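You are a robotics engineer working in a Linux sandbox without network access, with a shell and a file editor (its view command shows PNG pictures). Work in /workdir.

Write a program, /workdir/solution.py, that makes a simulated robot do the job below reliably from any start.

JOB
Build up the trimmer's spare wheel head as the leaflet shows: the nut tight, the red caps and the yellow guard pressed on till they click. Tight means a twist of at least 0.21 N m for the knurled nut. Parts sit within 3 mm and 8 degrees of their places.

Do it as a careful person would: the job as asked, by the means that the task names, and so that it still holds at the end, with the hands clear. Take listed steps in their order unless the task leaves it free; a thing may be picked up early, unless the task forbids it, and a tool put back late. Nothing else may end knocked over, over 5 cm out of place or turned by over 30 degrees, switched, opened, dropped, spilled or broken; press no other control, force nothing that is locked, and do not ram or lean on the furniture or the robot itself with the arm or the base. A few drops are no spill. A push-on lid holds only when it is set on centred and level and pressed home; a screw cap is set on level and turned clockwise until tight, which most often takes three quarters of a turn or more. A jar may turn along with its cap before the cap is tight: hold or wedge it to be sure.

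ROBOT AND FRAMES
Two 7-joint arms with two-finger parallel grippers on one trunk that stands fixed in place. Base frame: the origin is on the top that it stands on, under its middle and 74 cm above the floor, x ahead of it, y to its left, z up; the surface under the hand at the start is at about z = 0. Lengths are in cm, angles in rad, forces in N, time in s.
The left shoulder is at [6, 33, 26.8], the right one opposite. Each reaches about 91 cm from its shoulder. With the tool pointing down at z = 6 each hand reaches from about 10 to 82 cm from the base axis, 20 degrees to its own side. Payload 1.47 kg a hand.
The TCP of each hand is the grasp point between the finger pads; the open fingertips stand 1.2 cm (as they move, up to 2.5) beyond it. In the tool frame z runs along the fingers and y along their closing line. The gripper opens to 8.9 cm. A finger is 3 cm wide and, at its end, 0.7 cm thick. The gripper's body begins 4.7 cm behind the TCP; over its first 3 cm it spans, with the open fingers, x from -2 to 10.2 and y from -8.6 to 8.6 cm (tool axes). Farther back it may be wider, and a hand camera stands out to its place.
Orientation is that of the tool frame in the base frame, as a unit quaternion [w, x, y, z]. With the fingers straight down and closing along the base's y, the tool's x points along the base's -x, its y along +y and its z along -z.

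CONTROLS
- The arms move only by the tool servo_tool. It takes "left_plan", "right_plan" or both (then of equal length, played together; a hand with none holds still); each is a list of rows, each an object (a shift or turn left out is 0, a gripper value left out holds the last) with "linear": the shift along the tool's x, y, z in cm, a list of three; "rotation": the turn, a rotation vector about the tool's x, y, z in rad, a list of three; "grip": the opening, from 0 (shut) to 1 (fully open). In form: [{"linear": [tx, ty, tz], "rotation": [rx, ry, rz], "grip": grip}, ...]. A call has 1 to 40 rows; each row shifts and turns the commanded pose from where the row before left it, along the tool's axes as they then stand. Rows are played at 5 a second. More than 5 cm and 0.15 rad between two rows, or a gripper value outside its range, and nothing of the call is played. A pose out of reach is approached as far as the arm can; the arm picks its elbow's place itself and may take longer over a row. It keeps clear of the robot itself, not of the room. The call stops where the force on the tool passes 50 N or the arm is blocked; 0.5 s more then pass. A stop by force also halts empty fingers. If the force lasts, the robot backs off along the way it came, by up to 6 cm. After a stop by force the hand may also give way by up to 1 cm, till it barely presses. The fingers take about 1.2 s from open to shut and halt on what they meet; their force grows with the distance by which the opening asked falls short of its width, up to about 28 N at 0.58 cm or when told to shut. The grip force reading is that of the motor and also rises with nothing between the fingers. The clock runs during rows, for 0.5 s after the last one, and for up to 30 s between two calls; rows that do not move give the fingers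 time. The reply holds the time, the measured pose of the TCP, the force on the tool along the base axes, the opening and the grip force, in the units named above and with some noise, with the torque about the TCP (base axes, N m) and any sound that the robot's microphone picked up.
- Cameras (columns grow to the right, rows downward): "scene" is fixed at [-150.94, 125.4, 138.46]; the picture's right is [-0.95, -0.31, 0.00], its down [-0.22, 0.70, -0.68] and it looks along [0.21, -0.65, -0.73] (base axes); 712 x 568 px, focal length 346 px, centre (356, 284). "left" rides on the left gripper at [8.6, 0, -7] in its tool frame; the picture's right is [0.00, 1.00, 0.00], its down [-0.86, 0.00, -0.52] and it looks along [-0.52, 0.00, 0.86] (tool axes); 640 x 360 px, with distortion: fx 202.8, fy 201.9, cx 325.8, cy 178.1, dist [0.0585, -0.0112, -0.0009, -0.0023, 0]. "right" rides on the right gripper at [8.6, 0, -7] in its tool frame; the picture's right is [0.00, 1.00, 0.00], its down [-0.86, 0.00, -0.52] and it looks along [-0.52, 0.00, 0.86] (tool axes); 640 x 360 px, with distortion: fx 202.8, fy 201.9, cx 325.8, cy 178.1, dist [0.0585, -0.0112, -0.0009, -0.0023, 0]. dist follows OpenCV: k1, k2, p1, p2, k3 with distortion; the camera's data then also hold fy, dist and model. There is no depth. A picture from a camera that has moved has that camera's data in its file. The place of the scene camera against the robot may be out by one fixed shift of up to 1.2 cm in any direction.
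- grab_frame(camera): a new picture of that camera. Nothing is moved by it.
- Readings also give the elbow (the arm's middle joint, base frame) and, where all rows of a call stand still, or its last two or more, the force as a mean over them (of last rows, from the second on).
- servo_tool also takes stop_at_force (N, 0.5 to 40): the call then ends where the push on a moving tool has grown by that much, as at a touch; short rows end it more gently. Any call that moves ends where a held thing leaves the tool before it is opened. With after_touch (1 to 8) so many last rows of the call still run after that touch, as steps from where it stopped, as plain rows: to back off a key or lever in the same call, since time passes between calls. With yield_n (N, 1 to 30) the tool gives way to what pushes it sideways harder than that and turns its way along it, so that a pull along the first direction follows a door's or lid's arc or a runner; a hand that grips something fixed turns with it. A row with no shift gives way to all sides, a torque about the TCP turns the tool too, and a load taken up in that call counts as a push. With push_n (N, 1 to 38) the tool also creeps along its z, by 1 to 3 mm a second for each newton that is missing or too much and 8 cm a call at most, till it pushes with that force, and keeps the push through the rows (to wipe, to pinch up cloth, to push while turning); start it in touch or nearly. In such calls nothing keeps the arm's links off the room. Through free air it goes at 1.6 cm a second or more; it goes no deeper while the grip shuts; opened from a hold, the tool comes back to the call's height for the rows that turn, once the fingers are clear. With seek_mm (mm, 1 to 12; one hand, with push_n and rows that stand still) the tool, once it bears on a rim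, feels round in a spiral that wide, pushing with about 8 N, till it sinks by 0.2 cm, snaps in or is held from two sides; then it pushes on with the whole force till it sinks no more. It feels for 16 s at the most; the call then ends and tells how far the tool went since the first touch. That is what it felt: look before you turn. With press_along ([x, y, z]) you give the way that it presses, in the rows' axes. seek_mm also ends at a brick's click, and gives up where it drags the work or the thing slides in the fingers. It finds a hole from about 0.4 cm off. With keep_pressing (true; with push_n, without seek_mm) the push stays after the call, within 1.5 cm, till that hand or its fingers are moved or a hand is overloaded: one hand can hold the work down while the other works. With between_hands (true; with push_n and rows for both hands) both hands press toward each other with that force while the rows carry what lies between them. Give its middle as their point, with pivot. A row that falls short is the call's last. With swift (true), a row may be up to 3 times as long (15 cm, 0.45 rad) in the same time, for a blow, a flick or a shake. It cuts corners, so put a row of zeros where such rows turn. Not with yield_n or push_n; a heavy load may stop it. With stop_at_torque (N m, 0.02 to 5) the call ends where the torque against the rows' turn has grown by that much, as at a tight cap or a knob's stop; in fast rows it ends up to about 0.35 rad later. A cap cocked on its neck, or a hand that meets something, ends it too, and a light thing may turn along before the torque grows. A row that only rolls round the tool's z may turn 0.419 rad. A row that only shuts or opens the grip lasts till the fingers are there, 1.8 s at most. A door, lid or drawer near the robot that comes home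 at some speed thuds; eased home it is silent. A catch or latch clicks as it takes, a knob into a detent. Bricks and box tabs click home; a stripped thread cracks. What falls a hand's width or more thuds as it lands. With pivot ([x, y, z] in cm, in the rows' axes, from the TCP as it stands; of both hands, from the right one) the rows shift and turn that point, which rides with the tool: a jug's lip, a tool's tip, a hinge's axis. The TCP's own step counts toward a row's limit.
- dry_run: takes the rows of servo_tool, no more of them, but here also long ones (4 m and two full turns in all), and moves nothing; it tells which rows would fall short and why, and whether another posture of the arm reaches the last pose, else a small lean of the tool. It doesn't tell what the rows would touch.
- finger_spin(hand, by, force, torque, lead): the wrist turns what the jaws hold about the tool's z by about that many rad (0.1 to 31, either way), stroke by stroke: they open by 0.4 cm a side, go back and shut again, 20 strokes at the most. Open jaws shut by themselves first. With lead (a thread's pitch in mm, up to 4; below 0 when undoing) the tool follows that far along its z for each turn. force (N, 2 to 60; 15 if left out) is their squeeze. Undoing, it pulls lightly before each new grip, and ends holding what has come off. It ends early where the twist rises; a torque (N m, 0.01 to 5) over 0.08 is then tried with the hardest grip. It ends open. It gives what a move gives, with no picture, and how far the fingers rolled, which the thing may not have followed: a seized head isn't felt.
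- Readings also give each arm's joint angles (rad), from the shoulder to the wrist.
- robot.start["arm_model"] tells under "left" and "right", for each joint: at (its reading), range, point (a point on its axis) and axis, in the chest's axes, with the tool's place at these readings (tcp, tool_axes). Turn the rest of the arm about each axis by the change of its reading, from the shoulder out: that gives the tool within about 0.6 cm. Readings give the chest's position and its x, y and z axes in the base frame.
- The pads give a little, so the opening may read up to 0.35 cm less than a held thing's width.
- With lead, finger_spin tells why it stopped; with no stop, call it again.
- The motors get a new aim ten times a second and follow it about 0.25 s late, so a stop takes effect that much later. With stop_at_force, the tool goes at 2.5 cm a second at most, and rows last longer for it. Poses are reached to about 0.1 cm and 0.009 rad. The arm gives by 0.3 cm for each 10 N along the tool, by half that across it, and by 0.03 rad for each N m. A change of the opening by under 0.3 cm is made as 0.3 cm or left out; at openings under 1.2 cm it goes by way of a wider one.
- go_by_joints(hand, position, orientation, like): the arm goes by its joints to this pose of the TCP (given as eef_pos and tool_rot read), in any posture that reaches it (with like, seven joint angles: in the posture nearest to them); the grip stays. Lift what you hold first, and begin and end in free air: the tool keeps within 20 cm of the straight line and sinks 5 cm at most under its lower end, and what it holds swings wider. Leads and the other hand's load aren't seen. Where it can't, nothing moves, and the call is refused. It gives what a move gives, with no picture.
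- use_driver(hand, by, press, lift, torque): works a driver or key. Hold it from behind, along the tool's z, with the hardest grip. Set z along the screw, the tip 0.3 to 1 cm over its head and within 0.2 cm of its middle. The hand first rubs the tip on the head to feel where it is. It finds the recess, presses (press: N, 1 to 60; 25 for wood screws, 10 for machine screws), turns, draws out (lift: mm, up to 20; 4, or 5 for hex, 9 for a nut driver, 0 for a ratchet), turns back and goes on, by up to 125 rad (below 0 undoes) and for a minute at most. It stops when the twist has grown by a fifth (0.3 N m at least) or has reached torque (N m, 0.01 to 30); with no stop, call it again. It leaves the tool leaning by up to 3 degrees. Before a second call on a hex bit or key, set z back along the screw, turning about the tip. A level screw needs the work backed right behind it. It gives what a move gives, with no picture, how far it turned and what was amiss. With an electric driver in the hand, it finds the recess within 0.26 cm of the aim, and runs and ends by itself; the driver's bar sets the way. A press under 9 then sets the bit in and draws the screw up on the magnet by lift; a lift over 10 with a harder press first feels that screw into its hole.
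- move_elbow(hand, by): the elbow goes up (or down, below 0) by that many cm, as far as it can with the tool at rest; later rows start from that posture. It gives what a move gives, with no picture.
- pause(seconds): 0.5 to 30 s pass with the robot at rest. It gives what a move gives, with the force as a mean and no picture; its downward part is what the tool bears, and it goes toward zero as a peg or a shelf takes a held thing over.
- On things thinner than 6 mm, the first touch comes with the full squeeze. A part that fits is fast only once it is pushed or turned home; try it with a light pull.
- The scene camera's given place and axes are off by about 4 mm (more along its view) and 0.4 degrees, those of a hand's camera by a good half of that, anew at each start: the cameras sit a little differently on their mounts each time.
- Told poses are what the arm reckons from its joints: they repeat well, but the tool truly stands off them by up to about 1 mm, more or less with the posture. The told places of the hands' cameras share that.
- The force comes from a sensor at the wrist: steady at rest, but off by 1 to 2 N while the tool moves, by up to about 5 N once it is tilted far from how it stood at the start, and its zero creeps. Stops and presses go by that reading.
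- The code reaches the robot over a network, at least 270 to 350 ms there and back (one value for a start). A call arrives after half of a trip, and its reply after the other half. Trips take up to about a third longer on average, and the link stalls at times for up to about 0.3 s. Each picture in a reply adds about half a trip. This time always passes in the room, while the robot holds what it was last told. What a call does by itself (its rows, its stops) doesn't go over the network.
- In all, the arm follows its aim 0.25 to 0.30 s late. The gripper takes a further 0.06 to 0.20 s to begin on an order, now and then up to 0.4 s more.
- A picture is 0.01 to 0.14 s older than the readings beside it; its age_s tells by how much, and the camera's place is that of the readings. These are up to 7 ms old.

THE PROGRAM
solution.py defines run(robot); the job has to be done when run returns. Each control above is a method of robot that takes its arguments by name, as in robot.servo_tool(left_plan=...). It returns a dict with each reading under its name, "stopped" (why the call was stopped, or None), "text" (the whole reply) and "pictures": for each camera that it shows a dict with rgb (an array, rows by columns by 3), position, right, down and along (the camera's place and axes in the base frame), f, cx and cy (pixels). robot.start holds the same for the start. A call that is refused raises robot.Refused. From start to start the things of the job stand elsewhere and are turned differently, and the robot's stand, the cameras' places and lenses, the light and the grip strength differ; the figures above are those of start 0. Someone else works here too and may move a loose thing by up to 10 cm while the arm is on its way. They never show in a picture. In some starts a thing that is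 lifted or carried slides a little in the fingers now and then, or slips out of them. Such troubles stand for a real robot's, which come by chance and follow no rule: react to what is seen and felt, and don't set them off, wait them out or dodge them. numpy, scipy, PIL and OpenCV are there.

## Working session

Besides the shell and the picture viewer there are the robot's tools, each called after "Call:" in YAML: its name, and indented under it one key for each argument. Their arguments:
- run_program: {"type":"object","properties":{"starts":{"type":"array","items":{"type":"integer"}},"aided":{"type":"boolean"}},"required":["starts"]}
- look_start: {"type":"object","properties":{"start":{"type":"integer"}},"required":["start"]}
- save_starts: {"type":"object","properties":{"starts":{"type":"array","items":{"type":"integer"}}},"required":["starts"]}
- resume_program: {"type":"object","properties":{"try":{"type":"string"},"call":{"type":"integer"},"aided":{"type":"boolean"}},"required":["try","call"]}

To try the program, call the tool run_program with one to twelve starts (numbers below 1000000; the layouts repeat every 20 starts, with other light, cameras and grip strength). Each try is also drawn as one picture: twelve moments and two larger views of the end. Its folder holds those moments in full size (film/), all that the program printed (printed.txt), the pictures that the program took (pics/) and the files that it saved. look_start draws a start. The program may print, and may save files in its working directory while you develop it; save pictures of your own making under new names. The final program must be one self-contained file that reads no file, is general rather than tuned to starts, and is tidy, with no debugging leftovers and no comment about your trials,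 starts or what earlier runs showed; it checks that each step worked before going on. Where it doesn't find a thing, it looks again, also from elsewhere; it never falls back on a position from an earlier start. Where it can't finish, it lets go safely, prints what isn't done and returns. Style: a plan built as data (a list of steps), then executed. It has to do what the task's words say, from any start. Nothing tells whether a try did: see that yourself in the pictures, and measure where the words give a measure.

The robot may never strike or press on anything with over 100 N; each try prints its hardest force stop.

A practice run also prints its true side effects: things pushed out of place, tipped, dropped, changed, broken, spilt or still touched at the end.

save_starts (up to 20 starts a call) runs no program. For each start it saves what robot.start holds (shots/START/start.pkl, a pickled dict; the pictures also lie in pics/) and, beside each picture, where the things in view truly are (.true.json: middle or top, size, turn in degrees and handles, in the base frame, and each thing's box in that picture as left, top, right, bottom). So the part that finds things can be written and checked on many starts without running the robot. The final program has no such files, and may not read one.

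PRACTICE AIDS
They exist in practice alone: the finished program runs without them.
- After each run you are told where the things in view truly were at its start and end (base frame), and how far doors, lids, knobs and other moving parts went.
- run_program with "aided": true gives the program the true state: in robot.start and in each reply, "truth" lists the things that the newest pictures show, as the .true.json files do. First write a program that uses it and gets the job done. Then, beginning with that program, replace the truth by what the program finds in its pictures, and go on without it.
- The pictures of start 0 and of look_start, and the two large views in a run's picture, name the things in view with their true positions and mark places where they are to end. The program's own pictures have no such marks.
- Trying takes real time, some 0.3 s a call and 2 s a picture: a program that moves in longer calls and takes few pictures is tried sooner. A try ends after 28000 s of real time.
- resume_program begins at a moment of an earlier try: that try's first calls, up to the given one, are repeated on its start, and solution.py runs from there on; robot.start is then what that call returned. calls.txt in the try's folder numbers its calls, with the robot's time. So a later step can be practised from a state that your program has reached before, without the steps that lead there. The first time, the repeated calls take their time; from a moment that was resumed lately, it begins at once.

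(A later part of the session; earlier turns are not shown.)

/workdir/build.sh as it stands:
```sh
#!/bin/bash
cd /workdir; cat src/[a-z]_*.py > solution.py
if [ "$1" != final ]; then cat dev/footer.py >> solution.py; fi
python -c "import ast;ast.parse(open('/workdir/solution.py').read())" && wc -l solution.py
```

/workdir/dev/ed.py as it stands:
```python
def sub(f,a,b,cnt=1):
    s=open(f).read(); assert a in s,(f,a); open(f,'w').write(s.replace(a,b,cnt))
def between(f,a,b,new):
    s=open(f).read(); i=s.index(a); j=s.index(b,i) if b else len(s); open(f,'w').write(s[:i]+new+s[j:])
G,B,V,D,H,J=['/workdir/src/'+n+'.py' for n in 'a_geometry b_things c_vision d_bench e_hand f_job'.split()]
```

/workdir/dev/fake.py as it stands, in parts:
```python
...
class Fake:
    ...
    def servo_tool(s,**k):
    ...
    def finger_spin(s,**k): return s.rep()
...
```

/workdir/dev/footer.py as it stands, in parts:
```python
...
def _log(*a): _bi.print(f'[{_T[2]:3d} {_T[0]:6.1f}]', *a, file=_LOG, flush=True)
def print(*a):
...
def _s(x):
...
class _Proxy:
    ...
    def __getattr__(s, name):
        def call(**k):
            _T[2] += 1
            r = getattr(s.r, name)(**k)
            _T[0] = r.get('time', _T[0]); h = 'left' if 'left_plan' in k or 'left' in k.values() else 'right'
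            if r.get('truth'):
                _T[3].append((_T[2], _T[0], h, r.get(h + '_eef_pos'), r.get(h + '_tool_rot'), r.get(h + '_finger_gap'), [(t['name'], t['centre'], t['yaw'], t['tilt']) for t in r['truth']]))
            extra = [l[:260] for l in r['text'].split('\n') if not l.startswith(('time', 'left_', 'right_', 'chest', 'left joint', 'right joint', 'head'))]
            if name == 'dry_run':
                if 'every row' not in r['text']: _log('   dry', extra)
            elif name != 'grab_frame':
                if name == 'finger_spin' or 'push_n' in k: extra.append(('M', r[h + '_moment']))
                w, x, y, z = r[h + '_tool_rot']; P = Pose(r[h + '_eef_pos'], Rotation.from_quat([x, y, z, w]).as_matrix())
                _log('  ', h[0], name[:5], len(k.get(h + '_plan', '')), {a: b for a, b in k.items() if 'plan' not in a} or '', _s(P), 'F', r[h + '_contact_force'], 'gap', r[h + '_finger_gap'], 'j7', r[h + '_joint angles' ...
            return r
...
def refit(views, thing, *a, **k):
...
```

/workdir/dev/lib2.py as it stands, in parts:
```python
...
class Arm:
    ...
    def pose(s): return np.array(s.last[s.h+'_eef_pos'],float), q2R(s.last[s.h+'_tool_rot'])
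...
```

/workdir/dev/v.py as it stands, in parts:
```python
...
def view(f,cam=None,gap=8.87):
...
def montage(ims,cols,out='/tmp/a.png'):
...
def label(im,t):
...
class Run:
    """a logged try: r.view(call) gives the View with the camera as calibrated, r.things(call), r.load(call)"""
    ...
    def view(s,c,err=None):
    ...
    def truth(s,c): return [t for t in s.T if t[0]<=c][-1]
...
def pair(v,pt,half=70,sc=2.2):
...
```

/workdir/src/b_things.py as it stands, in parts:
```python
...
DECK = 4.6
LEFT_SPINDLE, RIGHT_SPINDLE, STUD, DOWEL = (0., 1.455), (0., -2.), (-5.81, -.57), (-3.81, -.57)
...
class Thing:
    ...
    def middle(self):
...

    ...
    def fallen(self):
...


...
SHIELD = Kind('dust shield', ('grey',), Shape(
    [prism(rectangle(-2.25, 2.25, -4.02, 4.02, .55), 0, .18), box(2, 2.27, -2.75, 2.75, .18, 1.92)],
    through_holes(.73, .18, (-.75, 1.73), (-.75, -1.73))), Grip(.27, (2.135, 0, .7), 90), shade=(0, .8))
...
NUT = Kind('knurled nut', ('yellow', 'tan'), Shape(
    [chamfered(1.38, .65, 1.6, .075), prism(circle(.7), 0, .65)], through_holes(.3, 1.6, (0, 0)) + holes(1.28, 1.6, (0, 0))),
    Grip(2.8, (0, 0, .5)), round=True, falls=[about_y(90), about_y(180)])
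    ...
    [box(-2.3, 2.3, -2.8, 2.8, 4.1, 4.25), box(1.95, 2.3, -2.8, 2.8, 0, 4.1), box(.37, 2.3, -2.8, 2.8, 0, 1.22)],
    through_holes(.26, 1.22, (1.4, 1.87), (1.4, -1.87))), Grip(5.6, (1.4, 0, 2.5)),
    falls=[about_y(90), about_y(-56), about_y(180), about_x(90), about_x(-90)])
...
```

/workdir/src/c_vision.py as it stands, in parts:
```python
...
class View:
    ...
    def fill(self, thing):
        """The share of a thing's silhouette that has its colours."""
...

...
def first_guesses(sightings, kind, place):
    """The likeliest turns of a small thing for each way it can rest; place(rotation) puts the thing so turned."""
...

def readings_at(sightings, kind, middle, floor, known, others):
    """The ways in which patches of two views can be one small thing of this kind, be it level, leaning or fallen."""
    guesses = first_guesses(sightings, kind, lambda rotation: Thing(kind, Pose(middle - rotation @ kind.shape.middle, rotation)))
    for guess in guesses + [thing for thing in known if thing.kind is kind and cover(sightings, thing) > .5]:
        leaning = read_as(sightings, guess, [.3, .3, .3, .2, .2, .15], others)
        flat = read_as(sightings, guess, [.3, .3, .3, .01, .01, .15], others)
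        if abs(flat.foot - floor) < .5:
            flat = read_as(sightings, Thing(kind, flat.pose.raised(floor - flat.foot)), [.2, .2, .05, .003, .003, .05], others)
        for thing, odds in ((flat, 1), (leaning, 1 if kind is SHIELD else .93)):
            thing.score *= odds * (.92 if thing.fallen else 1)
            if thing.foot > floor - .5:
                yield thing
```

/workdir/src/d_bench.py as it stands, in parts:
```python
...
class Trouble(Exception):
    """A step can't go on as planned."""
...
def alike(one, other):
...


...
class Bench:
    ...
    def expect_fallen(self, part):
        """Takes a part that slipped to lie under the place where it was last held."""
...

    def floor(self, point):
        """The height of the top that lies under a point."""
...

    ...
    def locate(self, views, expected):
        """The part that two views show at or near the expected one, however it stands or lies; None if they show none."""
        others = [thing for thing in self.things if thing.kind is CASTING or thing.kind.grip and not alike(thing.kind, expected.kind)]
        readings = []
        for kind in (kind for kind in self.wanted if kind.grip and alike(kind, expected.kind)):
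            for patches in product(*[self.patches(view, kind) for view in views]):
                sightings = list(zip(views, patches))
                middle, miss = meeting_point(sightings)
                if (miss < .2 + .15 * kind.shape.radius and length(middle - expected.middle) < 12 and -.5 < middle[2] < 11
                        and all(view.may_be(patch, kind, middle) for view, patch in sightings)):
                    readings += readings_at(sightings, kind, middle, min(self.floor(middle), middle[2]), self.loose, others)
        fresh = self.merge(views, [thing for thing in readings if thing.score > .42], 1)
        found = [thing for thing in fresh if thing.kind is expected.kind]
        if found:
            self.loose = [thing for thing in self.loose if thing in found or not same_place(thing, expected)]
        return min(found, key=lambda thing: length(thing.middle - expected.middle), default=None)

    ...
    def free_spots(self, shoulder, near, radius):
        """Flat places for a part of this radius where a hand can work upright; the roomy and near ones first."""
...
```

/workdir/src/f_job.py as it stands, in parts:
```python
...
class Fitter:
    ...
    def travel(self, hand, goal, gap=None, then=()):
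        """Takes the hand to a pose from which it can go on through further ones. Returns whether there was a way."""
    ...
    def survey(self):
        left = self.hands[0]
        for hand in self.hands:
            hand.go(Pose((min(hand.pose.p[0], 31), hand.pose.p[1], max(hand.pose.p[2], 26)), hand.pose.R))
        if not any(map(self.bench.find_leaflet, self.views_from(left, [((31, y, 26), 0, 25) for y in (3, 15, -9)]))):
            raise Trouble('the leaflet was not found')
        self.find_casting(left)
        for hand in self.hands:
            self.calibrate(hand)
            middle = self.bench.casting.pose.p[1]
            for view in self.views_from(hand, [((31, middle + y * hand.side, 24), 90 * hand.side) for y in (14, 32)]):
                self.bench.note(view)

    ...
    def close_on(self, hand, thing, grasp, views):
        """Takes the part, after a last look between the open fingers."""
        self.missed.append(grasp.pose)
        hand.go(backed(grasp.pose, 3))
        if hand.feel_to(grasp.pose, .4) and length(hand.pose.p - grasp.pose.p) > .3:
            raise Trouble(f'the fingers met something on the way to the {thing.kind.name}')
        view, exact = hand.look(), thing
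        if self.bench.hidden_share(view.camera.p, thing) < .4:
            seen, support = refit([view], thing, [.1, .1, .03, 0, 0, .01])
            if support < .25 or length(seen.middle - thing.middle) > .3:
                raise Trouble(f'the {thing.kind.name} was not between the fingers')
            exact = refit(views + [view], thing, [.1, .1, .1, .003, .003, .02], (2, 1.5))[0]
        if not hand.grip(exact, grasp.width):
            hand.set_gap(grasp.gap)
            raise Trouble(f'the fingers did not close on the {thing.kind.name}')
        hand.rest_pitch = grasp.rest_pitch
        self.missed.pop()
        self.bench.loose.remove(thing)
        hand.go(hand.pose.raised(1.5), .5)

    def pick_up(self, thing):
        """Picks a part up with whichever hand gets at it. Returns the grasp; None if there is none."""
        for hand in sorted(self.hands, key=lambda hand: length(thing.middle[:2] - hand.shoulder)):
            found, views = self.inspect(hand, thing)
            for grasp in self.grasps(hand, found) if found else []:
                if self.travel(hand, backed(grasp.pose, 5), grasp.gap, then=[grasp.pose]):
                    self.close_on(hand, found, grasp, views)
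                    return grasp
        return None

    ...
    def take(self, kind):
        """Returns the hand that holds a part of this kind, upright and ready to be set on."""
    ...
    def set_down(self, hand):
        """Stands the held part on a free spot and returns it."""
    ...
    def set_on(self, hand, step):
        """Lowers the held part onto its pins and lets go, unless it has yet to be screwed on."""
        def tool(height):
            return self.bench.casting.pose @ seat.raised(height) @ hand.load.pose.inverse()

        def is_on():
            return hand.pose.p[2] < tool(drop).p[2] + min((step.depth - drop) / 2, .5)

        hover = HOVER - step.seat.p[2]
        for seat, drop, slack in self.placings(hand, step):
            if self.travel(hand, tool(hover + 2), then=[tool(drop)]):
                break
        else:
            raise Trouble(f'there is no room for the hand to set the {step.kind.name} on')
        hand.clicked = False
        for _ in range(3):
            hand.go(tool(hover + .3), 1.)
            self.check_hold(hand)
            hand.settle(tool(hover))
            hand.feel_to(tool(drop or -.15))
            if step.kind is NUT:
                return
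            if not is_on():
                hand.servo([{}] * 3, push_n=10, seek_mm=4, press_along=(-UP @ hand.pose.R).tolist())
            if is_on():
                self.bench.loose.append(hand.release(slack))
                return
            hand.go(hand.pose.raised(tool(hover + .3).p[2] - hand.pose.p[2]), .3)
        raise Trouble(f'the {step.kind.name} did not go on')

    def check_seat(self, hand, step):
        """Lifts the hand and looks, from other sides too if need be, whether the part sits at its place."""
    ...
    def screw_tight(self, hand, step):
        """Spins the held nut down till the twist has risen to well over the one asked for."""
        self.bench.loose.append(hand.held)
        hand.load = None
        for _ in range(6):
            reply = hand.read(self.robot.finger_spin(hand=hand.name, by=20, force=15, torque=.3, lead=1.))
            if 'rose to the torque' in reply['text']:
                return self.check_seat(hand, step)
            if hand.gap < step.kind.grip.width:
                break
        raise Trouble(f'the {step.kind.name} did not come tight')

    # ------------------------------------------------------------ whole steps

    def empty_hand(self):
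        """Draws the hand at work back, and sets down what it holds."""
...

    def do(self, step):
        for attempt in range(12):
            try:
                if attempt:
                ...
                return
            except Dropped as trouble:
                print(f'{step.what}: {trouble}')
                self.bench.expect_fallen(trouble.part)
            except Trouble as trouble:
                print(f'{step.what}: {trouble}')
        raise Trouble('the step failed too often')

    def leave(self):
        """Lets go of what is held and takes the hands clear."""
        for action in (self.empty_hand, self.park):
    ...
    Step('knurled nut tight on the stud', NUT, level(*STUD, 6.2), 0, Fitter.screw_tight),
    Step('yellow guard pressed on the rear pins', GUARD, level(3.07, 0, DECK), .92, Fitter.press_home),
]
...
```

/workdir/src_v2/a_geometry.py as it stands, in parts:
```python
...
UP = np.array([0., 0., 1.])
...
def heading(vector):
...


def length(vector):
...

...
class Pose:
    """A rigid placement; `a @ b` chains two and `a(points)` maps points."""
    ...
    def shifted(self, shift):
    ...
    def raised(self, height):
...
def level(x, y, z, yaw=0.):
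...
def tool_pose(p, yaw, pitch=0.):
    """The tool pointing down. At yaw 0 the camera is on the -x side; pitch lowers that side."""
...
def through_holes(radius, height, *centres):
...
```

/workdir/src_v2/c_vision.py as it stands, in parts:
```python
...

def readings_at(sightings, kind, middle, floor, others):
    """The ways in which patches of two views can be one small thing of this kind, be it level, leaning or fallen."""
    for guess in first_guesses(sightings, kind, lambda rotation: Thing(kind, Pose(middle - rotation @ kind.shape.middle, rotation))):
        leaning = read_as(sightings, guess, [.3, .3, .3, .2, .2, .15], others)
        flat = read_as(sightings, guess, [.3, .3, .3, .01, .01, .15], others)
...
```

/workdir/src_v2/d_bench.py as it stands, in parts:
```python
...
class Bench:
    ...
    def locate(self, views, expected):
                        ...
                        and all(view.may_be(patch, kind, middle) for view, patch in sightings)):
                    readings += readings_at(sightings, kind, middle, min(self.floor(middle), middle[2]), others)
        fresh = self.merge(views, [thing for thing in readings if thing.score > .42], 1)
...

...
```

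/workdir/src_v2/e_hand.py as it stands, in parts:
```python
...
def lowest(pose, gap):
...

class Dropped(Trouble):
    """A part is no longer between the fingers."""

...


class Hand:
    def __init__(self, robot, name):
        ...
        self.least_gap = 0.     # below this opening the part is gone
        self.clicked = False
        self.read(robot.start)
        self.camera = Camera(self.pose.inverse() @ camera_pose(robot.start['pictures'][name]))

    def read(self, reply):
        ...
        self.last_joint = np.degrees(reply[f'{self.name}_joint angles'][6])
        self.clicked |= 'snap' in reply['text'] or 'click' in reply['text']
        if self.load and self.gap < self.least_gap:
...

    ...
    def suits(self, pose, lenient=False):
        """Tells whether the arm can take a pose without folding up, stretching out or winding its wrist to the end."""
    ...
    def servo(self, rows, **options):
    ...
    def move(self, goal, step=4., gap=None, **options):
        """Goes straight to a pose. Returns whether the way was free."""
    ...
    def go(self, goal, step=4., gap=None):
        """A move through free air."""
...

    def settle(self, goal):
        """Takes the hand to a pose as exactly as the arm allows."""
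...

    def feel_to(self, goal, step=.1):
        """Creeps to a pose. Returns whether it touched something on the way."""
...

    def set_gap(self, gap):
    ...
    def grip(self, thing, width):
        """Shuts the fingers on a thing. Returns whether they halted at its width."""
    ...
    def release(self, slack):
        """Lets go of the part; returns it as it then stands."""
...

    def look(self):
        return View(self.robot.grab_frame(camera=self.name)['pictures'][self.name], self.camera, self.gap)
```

View /tmp/a.png

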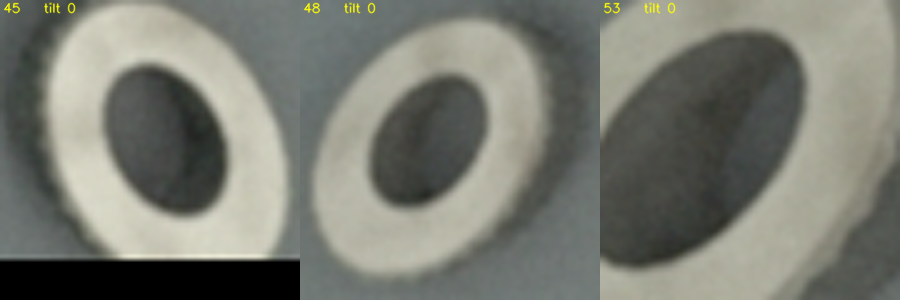

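```bash
cd /workdir && awk -F'[][ ]+' '$2>=385 && $2<=432' runs/015_start74/log.txt | grep -v -E " look$| note " | cut -c1-200 | grep -v -E "servo (1|2|3) " | head -50; cat > /tmp/s.py <<'EOF'
exec(open('/workdir/dev/v.py').read())
r=Run(15,74); ims=[]
for t in r.T:
    if 385<=t[0]<=445: print(t[0],[x[1:] for x in t[6] if 'pinch' in x[0]],end=' ') if t[0]%3==0 else 0
for c in r.calls:
    if 386<c<445:
        for x in r.truth(c)[6]:
            if 'pinch' in x[0]:
                v=r.view(c)
                if length(v.camera.p-x[1])<25: ims.append(label(pair(v,x[1],36,3)[0],f'      tilt {x[3]}'))
for c in r.calls:
    if 370<c<386:
        for x in r.truth(c)[6]:
            if 'pinch' in x[0]:
                v=r.view(c)
                if length(v.camera.p-x[1])<25: ims.append(label(pair(v,x[1],36,3)[0],f'      tilt {x[3]}'))
montage(ims[:15],5)
EOF
python /tmp/s.py
```

```text
[385  617.0]      refit close_on <pinch wheel [ 36.227 -25.6     0.986] y-1.1 t0.2 s0.65> d [-0.031 -0.042 -0.007] [-0.  0.  0.] sup0.55 fill [0.94]
[385  617.0]      refit close_on <pinch wheel [ 36.277 -25.59    1.039] y-1.1 t0.2 s0.65> d [ 0.018 -0.032  0.047] [ 0.  -0.1  0. ] sup0.60 fill [0.99, 0.98, 0.94]
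[387  620.7] < close_on None cpu0.1 
[387  620.7] > set_on [right pinch wheel on the right ]
[389  624.1]    r servo 9  T([ 33.55 -12.3   10.34] y-139.8 l[0.4 0.1]) F [-0.3, -0.1, 0.3] gap 0.0 j7 -0.719 ['stopped in row 7 (right hand): the held thing left the tool; the commanded pose is now t
[389  624.1] PRINT pinch wheel on the right bush: the pinch wheel slipped out of the fingers
[389  624.1] > empty_hand []
[390  625.8]    r servo 4  T([ 33.53 -12.31  13.48] y-139.8 l[0.4 0.2]) F [-0.5, 0.1, 0.2] gap 0.0 j7 -0.702 
[390  625.8] < empty_hand None cpu0.0 
[390  625.8] > inspect [right <pinch wheel [ 34.858 -16.451   0.   ] y40.1 t0.0 s1.00>]
[396  633.4]    r servo 10  T([ 34.91 -16.5    8.59] y143.9 l[-0.   0.1]) F [-0.4, 0.0, 0.2] gap 8.85 j7 0.356 
[402  640.6]    r servo 10  T([ 33.34 -13.37   8.63] y-144.1 l[-0.1 -0.1]) F [-0.4, -0.1, 0.3] gap 8.85 j7 -0.686 
[403  640.6] < inspect [<pinch wheel [ 33.347 -13.348   0.108] y0.5 t0.4 s0.69> [v400 v403]] cpu3.2 
[405  645.3]    r servo 6  T([ 33.13 -14.1    8.09] y-104.5 l[0.3 0.4]) F [-0.4, 0.0, 0.4] gap 4.29 j7 -1.306 
[405  645.3] > close_on [right <pinch wheel [ 33.347 -13.348   0.108] y0.5 t0.4 s0.69> G(T([ 33.13 -14.13   3.11] y-104.5 l[0.3 0.3]) gap4.3 sd0True c0.3) [v400 v403]]
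[407  648.8]    r servo 8 {'stop_at_force': 4} T([ 33.07 -14.12   3.06] y-104.1 l[0.1 0.2]) F [-0.5, 0.1, 0.3] gap 4.29 j7 -1.337 
[408  648.8]      refit close_on <pinch wheel [ 33.343 -13.425   0.095] y0.5 t0.4 s0.69> d [-0.005 -0.077 -0.013] [-0.  0.  0.] sup0.61 fill [0.64]
[408  648.8]      refit close_on <pinch wheel [ 33.37  -13.359   0.163] y0.6 t0.5 s0.69> d [ 0.023 -0.011  0.056] [ 0.1 -0.   0. ] sup0.68 fill [0.73, 0.73, 0.63]
[410  652.6]    r servo 4  T([ 33.06 -14.12   4.6 ] y-104.1 l[0.8 0.1]) F [-0.6, -0.1, -0.2] gap 2.73 j7 -1.318 
[410  652.6] < close_on None cpu0.1 
[410  652.6] > set_on [right pinch wheel on the right ]
[412  655.9]    r servo 5  T([ 33.13 -14.2   14.84] y-104.0 l[0.8 0.3]) F [-0.2, 0.0, -0.2] gap 2.73 j7 -1.292 
[413  657.5]    r servo 4  T([32.67 -5.57 14.81] y-119.5 l[-0.2 -0.1]) F [-0.3, 0.0, -0.1] gap 2.73 j7 -0.874 
[415  659.8] > check_hold [right]
[416  659.8]      refit check_hold <pinch wheel [33.081 -4.965  8.271] y-14.7 t0.8 s1.00> d [-0.04  -0.049  0.007] [-0.4  0.5 -0. ] sup0.56 fill [0.72]
[416  659.8]      refit check_hold <head casting [33.031 -2.883  0.142] y0.2 t0.1 s1.00> d [0.005 0.01  0.002] [-0.  -0.  -0.2] sup0.55 fill [0.64]
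[416  659.8] < check_hold None cpu0.1 
[419  669.0]    r servo 28 {'stop_at_force': 4} T([32.7  -5.53  8.38] y-119.3 l[ 0.1 -0.1]) F [-0.2, 0.1, 1.0] gap 2.73 j7 -0.92 ["stopped in row 28 (right hand): the force on the tool changed by as m
[420  670.2] < set_on None cpu1.3 
[420  670.2] > check_seat [right pinch wheel on the right ]
[421  672.3]    r servo 6  T([32.59 -5.56 13.49] y-119.3 l[ 0.3 -0.3]) F [-0.4, 0.0, 0.0] gap 3.24 j7 -0.873 
[423  674.1]      refit check_seat <pinch wheel [33.027 -4.882  5.406] y0.2 t0.8 s1.00> d [-0.003  0.002  0.015] [-0.7 -0.3  0. ] sup0.72 fill [0.82]
[423  674.1] < check_seat None cpu0.0 
[423  674.1] < do None cpu7.3 
[423  674.1] PRINT done: pinch wheel on the right bush
[423  674.1] > do [red cap pressed on the le]
[423  674.1] > inspect [right <spindle cap [ 27.254 -32.51    0.9  ] y7.3 t0.0 s0.83>]
[425  677.6]    r servo 9  T([ 27.21 -32.54   9.7 ] y-179.9 l[-0.3  0.1]) F [-0.5, -0.1, 0.6] gap 8.88 j7 -0.586 
[428  681.3]    r servo 10  T([ 27.24 -32.42   9.73] y-107.8 l[ 0.1 -0.3]) F [-0.5, 0.0, 0.1] gap 8.88 j7 -1.702 
[429  681.3] < inspect [<spindle cap [ 27.409 -32.38    1.029] y-0.5 t0.3 s0.72> [v426 v429]] cpu0.9 
[431  684.6] > close_on [right <spindle cap [ 27.409 -32.38    1.029] y-0.5 t0.3 s0.72> G(T([ 27.42 -32.37   4.  ] y-105.5 l[-0.1 -0.2]) gap3.3 sd0True c0.3) [v426 v429]]
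387 [([36.2, -25.6, 3.0], -159.0, 0)] 411 [([33.1, -13.5, 2.1], -159.0, 180)] 414 [([32.8, -5.0, 10.3], -174.0, 179)] 417 [([33.0, -4.9, 8.4], -174.0, 179)] 420 [([33.0, -5.0, 5.9], -174.0, 180)] 423 [([33.0, -5.0, 5.9], -174.0, 180)] 426 [] 429 [] 432 [] 435 [] 438 [] 441 [([33.0, -5.0, 5.9], -174.0, 180)] 444 [([33.0, -5.0, 5.9], -174.0, 180)] 
```

View /tmp/a.png

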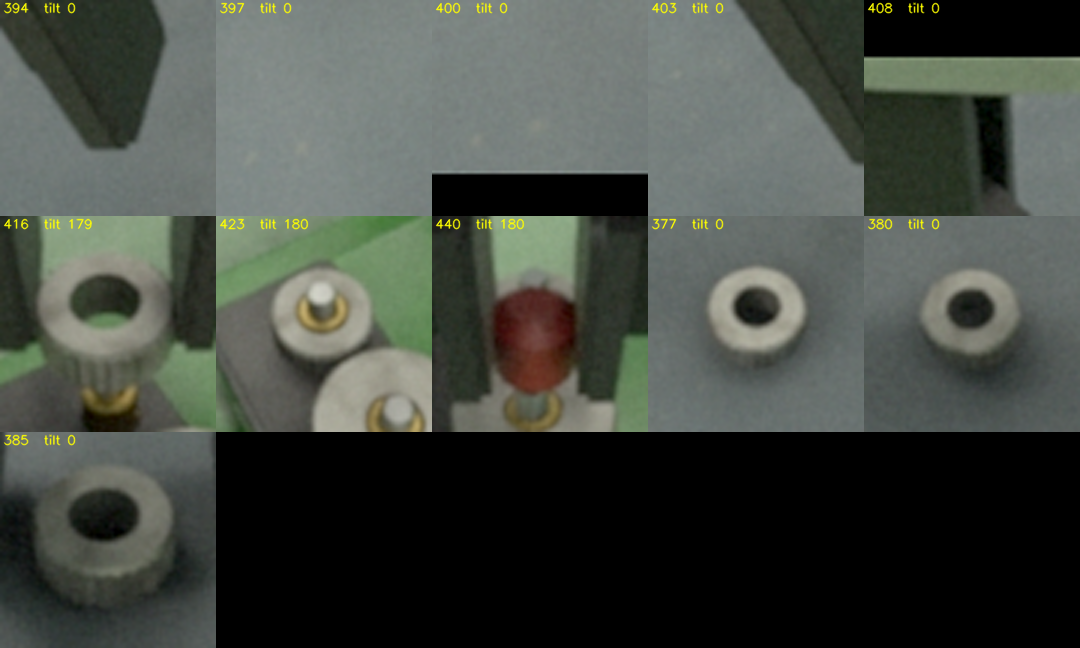

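```bash
cd /workdir && cat > /tmp/e1.py <<'EOF'
exec(open('/workdir/dev/ed.py').read())
sub(B,"through_holes(.26, 1.22, (1.4, 1.87), (1.4, -1.87))","through_holes(.26, 1.22, (1.3, 1.87), (1.3, -1.87))")
sub(J,"level(3.07, 0, DECK)","level(3.17, 0, DECK)")
# edge-only confirmation
between(V,"def readings_at(","        leaning = ",'''def readings_at(sightings, kind, middle, floor, others):
    """The ways in which patches of two views can be one small thing of this kind, be it level, leaning or fallen."""
    for guess in first_guesses(sightings, kind, lambda rotation: Thing(kind, Pose(middle - rotation @ kind.shape.middle, rotation))):
''')
open(V,'a').write('''

def read_again(views, thing, others):
    """A known thing fitted to the edges alone, for where its patch runs into something of like colour."""
    lean = .15 if thing.kind is SHIELD else .02
    thing, support = refit(views, thing, [.3, .3, .2, lean, lean, .1], (6, 4, 2.5, 1.5, 1.5), others)
    thing.score = .85 * min(view.fill(thing) for view in views) * np.sqrt(support)
    return thing
''')
sub(D,"min(self.floor(middle), middle[2]), self.loose, others)","min(self.floor(middle), middle[2]), others)")
sub(D,"""        readings = []
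        for kind in (kind""","""        readings = [read_again(views, thing, others) for thing in self.loose
                    if thing.kind.grip and alike(thing.kind, expected.kind) and length(thing.middle - expected.middle) < 12]
        for kind in (kind""")
sub(J,"if support < .25 or length(seen.middle - thing.middle) > .3:","if support * view.fill(seen) < .15 or length(seen.middle - thing.middle) > .3:")
# reach
between(H,"    def settle(","    def feel_to(",'''    def stands_over(self, goal, tolerance):
        return length(goal.p[:2] - self.pose.p[:2]) < tolerance

    def settle(self, goal):
        """Takes the hand to a pose as exactly as the arm allows."""
        for _ in range(4):
            self.move(goal)
            if self.stands_over(goal, .045):
                return
        if not self.stands_over(goal, .13):
            raise OutOfReach(f'the {self.name} hand can\\'t hold its place')

''')
sub(H,'''class Dropped(Trouble):''','''class OutOfReach(Trouble):
    """This hand can't set the part on; the other one may."""


class Dropped(Trouble):''')
sub(H,"""        self.clicked = False
""","""        self.clicked = False
        self.failures = 0       # how often it could not reach the place of the present step
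""")
sub(H,"self.clicked |= 'snap' in reply['text'] or 'click' in reply['text']","self.clicked |= any('snap' in line or 'click' in line for line in reply['text'].split('\\n') if line.startswith('heard'))")
sub(H,"""    def look(self):""","""    def spin(self, angle, torque, lead):
        \"\"\"Turns the nut between the fingers. Returns the robot's account of it.\"\"\"
        self.load = None
        return self.read(self.robot.finger_spin(hand=self.name, by=angle, force=15, torque=torque, lead=lead))['text']

    def look(self):""")
sub(J,"sorted(self.hands, key=lambda hand: length(thing.middle[:2] - hand.shoulder))","sorted(self.hands, key=lambda hand: (hand.failures, length(thing.middle[:2] - hand.shoulder)))")
sub(J,"raise Trouble(f'there is no room for the hand to set","raise OutOfReach(f'there is no room for the {hand.name} hand to set")
sub(J,"""            if step.kind is NUT:
                return
            if not is_on():
                hand.servo([{}] * 3, push_n=10, seek_mm=4, press_along=(-UP @ hand.pose.R).tolist())
            if is_on():
                self.bench.loose.append(hand.release(slack))
                return
""","""            if step.kind is NUT:
                if hand.stands_over(tool(0), .18):
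                    return
            else:
                if not is_on():
                    hand.servo([{}] * 3, push_n=10, seek_mm=4, press_along=(-UP @ hand.pose.R).tolist())
                if is_on():
                    self.bench.loose.append(hand.release(slack))
                    return
""")
between(J,"        self.bench.loose.append(hand.held)\n        hand.load = None","    # ------------------------------------------------------------ whole steps","""        self.bench.loose.append(hand.held)
        for _ in range(6):
            if 'rose to the torque' in hand.spin(20, torque=.3, lead=1.):
                return self.check_seat(hand, step)
            if hand.gap < NUT.grip.width:
                break
        hand.set_gap(NUT.grip.width + 1.6)
        raise Trouble(f'the {step.kind.name} did not come tight')

""")
sub(J,"""        for attempt in range(12):
""","""        for hand in self.hands:
            hand.failures = 0
        for attempt in range(12):
""")
sub(J,"""            except Dropped as trouble:
                print(f'{step.what}: {trouble}')
                self.bench.expect_fallen(trouble.part)
            except Trouble as trouble:
                print(f'{step.what}: {trouble}')
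""","""            except Trouble as trouble:
                print(f'{step.what}: {trouble}')
                self.at_work.failures += isinstance(trouble, OutOfReach)
                if isinstance(trouble, Dropped):
                    self.bench.expect_fallen(trouble.part)
""")
sub('/workdir/dev/footer.py',"'j7', r[h + '_joint angles'][6]","'j', np.round(r[h + '_joint angles'], 1)[[0, 1, 2, 6]]")
EOF
python /tmp/e1.py; grep -c "^heard" runs/015_start67/log.txt; time python dev/locs.py 15; grep -n "finge" runs/015_start67/log.txt | cut -c1-330 | grep -v refit | head -5
```

```text
0
(15, 73, [301, 304], 'knurled nut', 'FALSE') 0 [0.   0.   0.76 0.66]
(15, 74, [58, 61], 'flanged bush', 'FALSE') 0 [0.   0.   0.73 1.01]
(15, 74, [212, 215], 'dust shield', 'BAD') [ 0.02  0.11 -0.  ] [0.31 5.54 0.53 1.3 ]
(15, 74, [394, 397], 'pinch wheel', 'FALSE') 0 [0.   0.   0.64 0.63]
(15, 75, [89, 92], 'flanged bush', 'FALSE') 0 [0.   0.   0.75 1.09]
(15, 79, [226, 229], 'spindle cap', 'FALSE') 0 [0.   0.   0.71 0.59]
dust shield 22 d max [0.18 0.21 0.17] yaw 0.8 tilt 1.8 score [0.47 0.58] t 1.0
edge guide 15 d max [0.11 0.16 0.05] yaw 0.7 tilt 0.9 score [0.73 0.83] t 0.5
feed wheel 13 d max [0.13 0.14 0.13] yaw 0 tilt 0.8 score [0.7  0.73] t 0.7
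finger guard 13 d max [0.13 0.12 0.1 ] yaw 0.6 tilt 1.2 score [0.7  0.77] t 3.5
flanged bush 25 d max [0.12 0.17 0.09] yaw 0 tilt 1.0 score [0.63 0.72] t 1.6
knurled nut 17 d max [0.15 0.12 0.11] yaw 0 tilt 0.4 score [0.69 0.73] t 0.7
pinch wheel 15 d max [0.13 0.13 0.12] yaw 0 tilt 0.5 score [0.64 0.69] t 0.3
spindle cap 25 d max [0.15 0.14 0.2 ] yaw 0 tilt 0.9 score [0.68 0.74] t 0.6
425:[297  555.2]    r finge 0 {'hand': 'right', 'by': 20, 'force': 15, 'torque': 0.3, 'lead': 1.0} T([27.34  6.46  9.7 ] y103.8 l[0.6 0. ]) F [0.0, 0.6, 0.8] gap 4.16 j7 2.726 ['fingers rolled: 18.326', 'strokes: 7', ('M', [-0.07, 0.0, -0.01])]
426:[298  617.8]    r finge 0 {'hand': 'right', 'by': 20, 'force': 15, 'torque': 0.3, 'lead': 1.0} T([27.32  6.48  9.55] y103.1 l[ 0.6 -0.1]) F [0.0, 0.3, 0.5] gap 4.16 j7 2.728 ['fingers rolled: 15.708', 'strokes: 6', ('M', [-0.03, 0.01, -0.02])]
427:[299  664.1]    r finge 0 {'hand': 'right', 'by': 20, 'force': 15, 'torque': 0.3, 'lead': 1.0} T([27.27  6.47  9.48] y-172.1 l[ 0.  -1.2]) F [0.1, 0.6, 0.3] gap 4.16 j7 1.41 ['fingers rolled: 4.398', 'strokes: 6', 'stopped: the twist at the wrist rose to the torque asked for', ('M', [-0.07, 0.02, -0.02])]
438:[302  667.9] > inspect [left <finger guard [36.707 41.758  0.9  ] y-0.0 t0.0 s0.71>]
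446:[310  678.4] < inspect [<finger guard [36.666 41.732  0.909] y0.1 t0.2 s0.77> [v307 v310]] cpu4.7 
real	1m27.932s
user	2m49.131s
sys	0m1.300s
```

```bash
cd /workdir && cat > solution.py <<'EOF'
def run(robot):
    def show(r): print(r['time'], r['right_eef_pos'], r['right_finger_gap'], r['right_contact_force'], [l[:200] for l in r['text'].split('\n') if not l.startswith(('time', 'left_', 'right_', 'chest'))])
    show(robot.start)
    show(robot.servo_tool(right_plan=[{'grip': 0}]))
    for i in range(5):
        r = robot.finger_spin(hand='right', by=-25, force=15, torque=.6, lead=-1.); show(r)
        if r['right_finger_gap'] < 3: break
    show(robot.servo_tool(right_plan=[{'linear': [0, 0, -.3]}] * 5, stop_at_force=8))
EOF
```

```text
(no output)
```

Call:
resume_program:
  try: "015_start67"
  call: 299

```text
start 67: the program ran to its end; ended at 861 s after 5 calls; force stops 0; side effects: head nut is still touched; picture: runs/017_start67/film.png
truly, at the start (base frame, cm): flanged bush middle [17.3, 25.0, 1.0], turned -137.0 degrees; flanged bush middle [33.6, -18.9, 1.9], turned -109.0 degrees; dust shield middle [37.7, 31.0, 2.6], turned -90.0 degrees; spare feed wheel middle [29.8, -26.3, 1.5], turned 163.0 degrees; spare pinch wheel middle [28.5, -20.6, 1.5], turned -55.0 degrees; edge guide middle [25.9, 41.5, 1.7], turned 0.0 degrees; spindle cap middle [38.5, -19.8, 1.7], turned 107.0 degrees; spindle cap middle [31.7, 33.5, 1.7], turned -120.0 degrees; knurled nut middle [37.9, -26.2, 1.7], turned -3.0 degrees; finger guard middle [36.7, 41.7, 3.1], turned -90.0 degrees; wheel board middle [33.5, -24.5, 0.5], turned -105.0 degrees; head casting middle [33.0, 7.0, 3.7], turned -90.0 degrees; wheel head leaflet middle [59.6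, 8.1, 13.3], turned -89.0 degrees; guard board middle [32.0, 35.5, 0.8], turned -90.0 degrees
truly, at the end (base frame, cm): flanged bush middle [33.0, 8.4, 5.6], turned 139.0 degrees; dust shield middle [33.8, 6.8, 6.0], turned -90.0 degrees; spare feed wheel middle [33.0, 8.4, 5.9], turned 65.0 degrees; spare pinch wheel middle [33.0, 5.1, 5.9], turned 7.0 degrees; edge guide middle [28.4, 6.5, 5.4], turned -90.0 degrees; spindle cap middle [33.0, 8.5, 7.4], turned 162.0 degrees; spindle cap middle [33.0, 5.0, 7.4], turned -163.0 degrees; knurled nut middle [27.2, 6.5, 9.7], turned -116.0 degrees; finger guard middle [36.7, 41.7, 3.1], turned -90.0 degrees; head casting middle [33.0, 7.0, 3.7], turned -90.0 degrees; guard board middle [32.0, 35.5, 0.8], turned -90.0 degrees; wheel head leaflet middle [59.6, 8.1, 13.3], turned -89.0 degrees; wheel board middle [33.5, -24.5, 0.5], turned -105.0 degrees
664.1 [27.26, 6.47, 9.47] 4.16 [0.1, 0.6, 0.3] ['head pan, tilt: [0.133, 1.075]', 'fingers rolled: 4.398', 'strokes: 6', 'stopped: the twist at the wrist rose to the torque asked for']
665.7 [27.26, 6.48, 9.47] 2.75 [-0.4, -0.7, 2.0] ["right joints allow a turn about the tool's z of: [1.745, -4.712]", 'head pan, tilt: [0.133, 1.075]']
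734.9 [27.3, 6.49, 9.74] 4.12 [-0.1, 0.6, 0.5] ['head pan, tilt: [0.133, 1.075]', 'fingers rolled: -16.93', 'strokes: 6']
797.3 [27.26, 6.49, 9.92] 4.12 [0.2, 0.7, 0.1] ['head pan, tilt: [0.133, 1.075]', 'fingers rolled: -12.566', 'strokes: 5']
858.8 [27.3, 6.51, 10.55] 2.68 [0.2, 1.0, -0.5] ['head pan, tilt: [0.133, 1.075]', 'fingers rolled: -12.566', 'strokes: 5', 'stopped: it has come off its thread and is still held']
860.7 [27.25, 6.52, 12.16] 2.68 [0.2, 1.0, -0.5] ["right joints allow a turn about the tool's z of: [6.283, -0.349]", 'head pan, tilt: [0.133, 1.075]']
```

```bash
cd /workdir && cat > /tmp/e1.py <<'EOF'
exec(open('/workdir/dev/ed.py').read())
sub(J,"""        self.missed.pop()
        self.bench.loose.remove(thing)
        hand.go(hand.pose.raised(1.5), .5)
""","""        self.missed.pop()
        if thing.kind is NUT and length(thing.pose.p - self.bench.casting.pose((*STUD, 6.5))) < .7:
            self.unscrew(hand)
        self.bench.loose.remove(thing)
        hand.go(hand.pose.raised(1.5), .5)

    def unscrew(self, hand):
        \"\"\"Spins the held nut off the stud, for a new start.\"\"\"
        load = hand.load
        if not any('come off' in hand.spin(-25, torque=.6, lead=-1.) for _ in range(6)):
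            raise Trouble('the nut did not come off')
        hand.load = load
""")
EOF
python /tmp/e1.py
cat > dev/topple.py <<'EOF'


# ================================================================ DEV: topple each part before its step
_do = Fitter.do
_rng = [None]
def _topple(self, step):
    if _rng[0] is None: _rng[0] = np.random.default_rng(int(abs(self.hands[0].camera.error).sum() * 1e6))
    hand = self.take(step.kind); pitch = -_rng[0].uniform(*TOPPLE)
    spots = list(islice(self.bench.free_spots(hand.shoulder, hand.pose.p, 3), 30))
    for spot, wind in product(spots, (90, 270, 60, 300)):
        pose = tool_pose(spot, heading(spot[:2] - hand.shoulder) + wind, pitch)
        pose = pose.shifted((*(spot - pose(hand.load.middle))[:2], 0))
        pose = pose.raised(spot[2] + 2.2 - min(lowest(pose, hand.gap), Thing(step.kind, pose @ hand.load.pose).foot))
        if hand.suits(pose) and self.travel(hand, pose):
            part = hand.release(1.5); hand.servo([{}] * 5); hand.go(hand.pose.raised(5)); self.bench.expect_fallen(part)
            _log('TOPPLED', step.kind.name, round(pitch), _s(part)); return
    _log('NOT TOPPLED'); self.set_down(hand)
def _do2(self, step):
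    try: _topple(self, step)
    except Trouble as e:
        print('topple failed', e)
        if isinstance(e, Dropped): self.bench.expect_fallen(e.part)
        self.empty_hand()
    try: _do(self, step)
    except Trouble as e:
        print('GAVE UP ' + step.kind.name); self.empty_hand()
Fitter.do = _do2
EOF
./build.sh; cat dev/topple.py >> solution.py; echo "TOPPLE = (65, 125)" >> solution.py; python dev/fake.py 2 6
```

```text
1672 solution.py
red cap pressed on the left spindle: the spindle cap did not click
red cap pressed on the left spindle: the spindle cap did not click
red cap pressed on the left spindle: the spindle cap did not click
red cap pressed on the left spindle: the spindle cap did not click
red cap pressed on the left spindle: the spindle cap did not click
red cap pressed on the left spindle: the spindle cap did not click
red cap pressed on the left spindle: the spindle cap did not click
red cap pressed on the left spindle: the spindle cap did not click
red cap pressed on the left spindle: the spindle cap did not click
red cap pressed on the left spindle: the spindle cap did not click
red cap pressed on the left spindle: the spindle cap did not click
red cap pressed on the left spindle: the spindle cap did not click
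2 sim724 n373 cpu9 l:bush/s0.40 r:bush l:shield/p-2 r:feed/p10 r:pinch r:cap l:cap l:cap/s0.60 l:cap/s0.60 l:cap/s0.60 l:cap/s0.60 l:cap/s0.60 l:cap/s0.60 l:cap/s0.60 l:cap/s0.60 l:cap/s0.60 l:cap/s0.60 TROUBLE the step failed too often
red cap pressed on the left spindle: the spindle cap did not click
red cap pressed on the left spindle: the spindle cap did not click
red cap pressed on the left spindle: the spindle cap did not click
red cap pressed on the left spindle: the spindle cap did not click
red cap pressed on the left spindle: the spindle cap did not click
red cap pressed on the left spindle: the spindle cap did not click
red cap pressed on the left spindle: the spindle cap did not click
red cap pressed on the left spindle: the spindle cap did not click
red cap pressed on the left spindle: the spindle cap did not click
red cap pressed on the left spindle: the spindle cap did not click
red cap pressed on the left spindle: the spindle cap did not click
red cap pressed on the left spindle: the spindle cap did not click
8 sim721 n373 cpu8 l:bush r:bush l:shield r:feed r:pinch r:cap l:cap l:cap/s0.60 l:cap/s0.60 l:cap/s0.60 l:cap/s0.60 l:cap/s0.60 l:cap/s0.60 l:cap/s0.60 l:cap/s0.60 l:cap/s0.60 l:cap/s0.60 TROUBLE the step failed too often
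red cap pressed on the left spindle: the spindle cap did not click
red cap pressed on the left spindle: the spindle cap did not click
red cap pressed on the left spindle: the spindle cap did not click
red cap pressed on the left spindle: the spindle cap did not click
red cap pressed on the left spindle: the spindle cap did not click
red cap pressed on the left spindle: the spindle cap did not click
red cap pressed on the left spindle: the spindle cap did not click
red cap pressed on the left spindle: the spindle cap did not click
red cap pressed on the left spindle: the spindle cap did not click
red cap pressed on the left spindle: the spindle cap did not click
red cap pressed on the left spindle: the spindle cap did not click
red cap pressed on the left spindle: the spindle cap did not click
14 sim783 n397 cpu9 r:bush l:bush/p20 l:guard down[34. 40.]t0w180 l:shield/p-2 r:feed r:pinch r:cap l:cap r:cap/s0.60 r:cap/s0.60 r:cap/s0.60 r:cap/s0.60 r:cap/s0.60 r:cap/s0.60 r:cap/s0.60 r:cap/s0.60 r:cap/s0.60 r:cap/s0.60 TROUBLE the step failed too often
```

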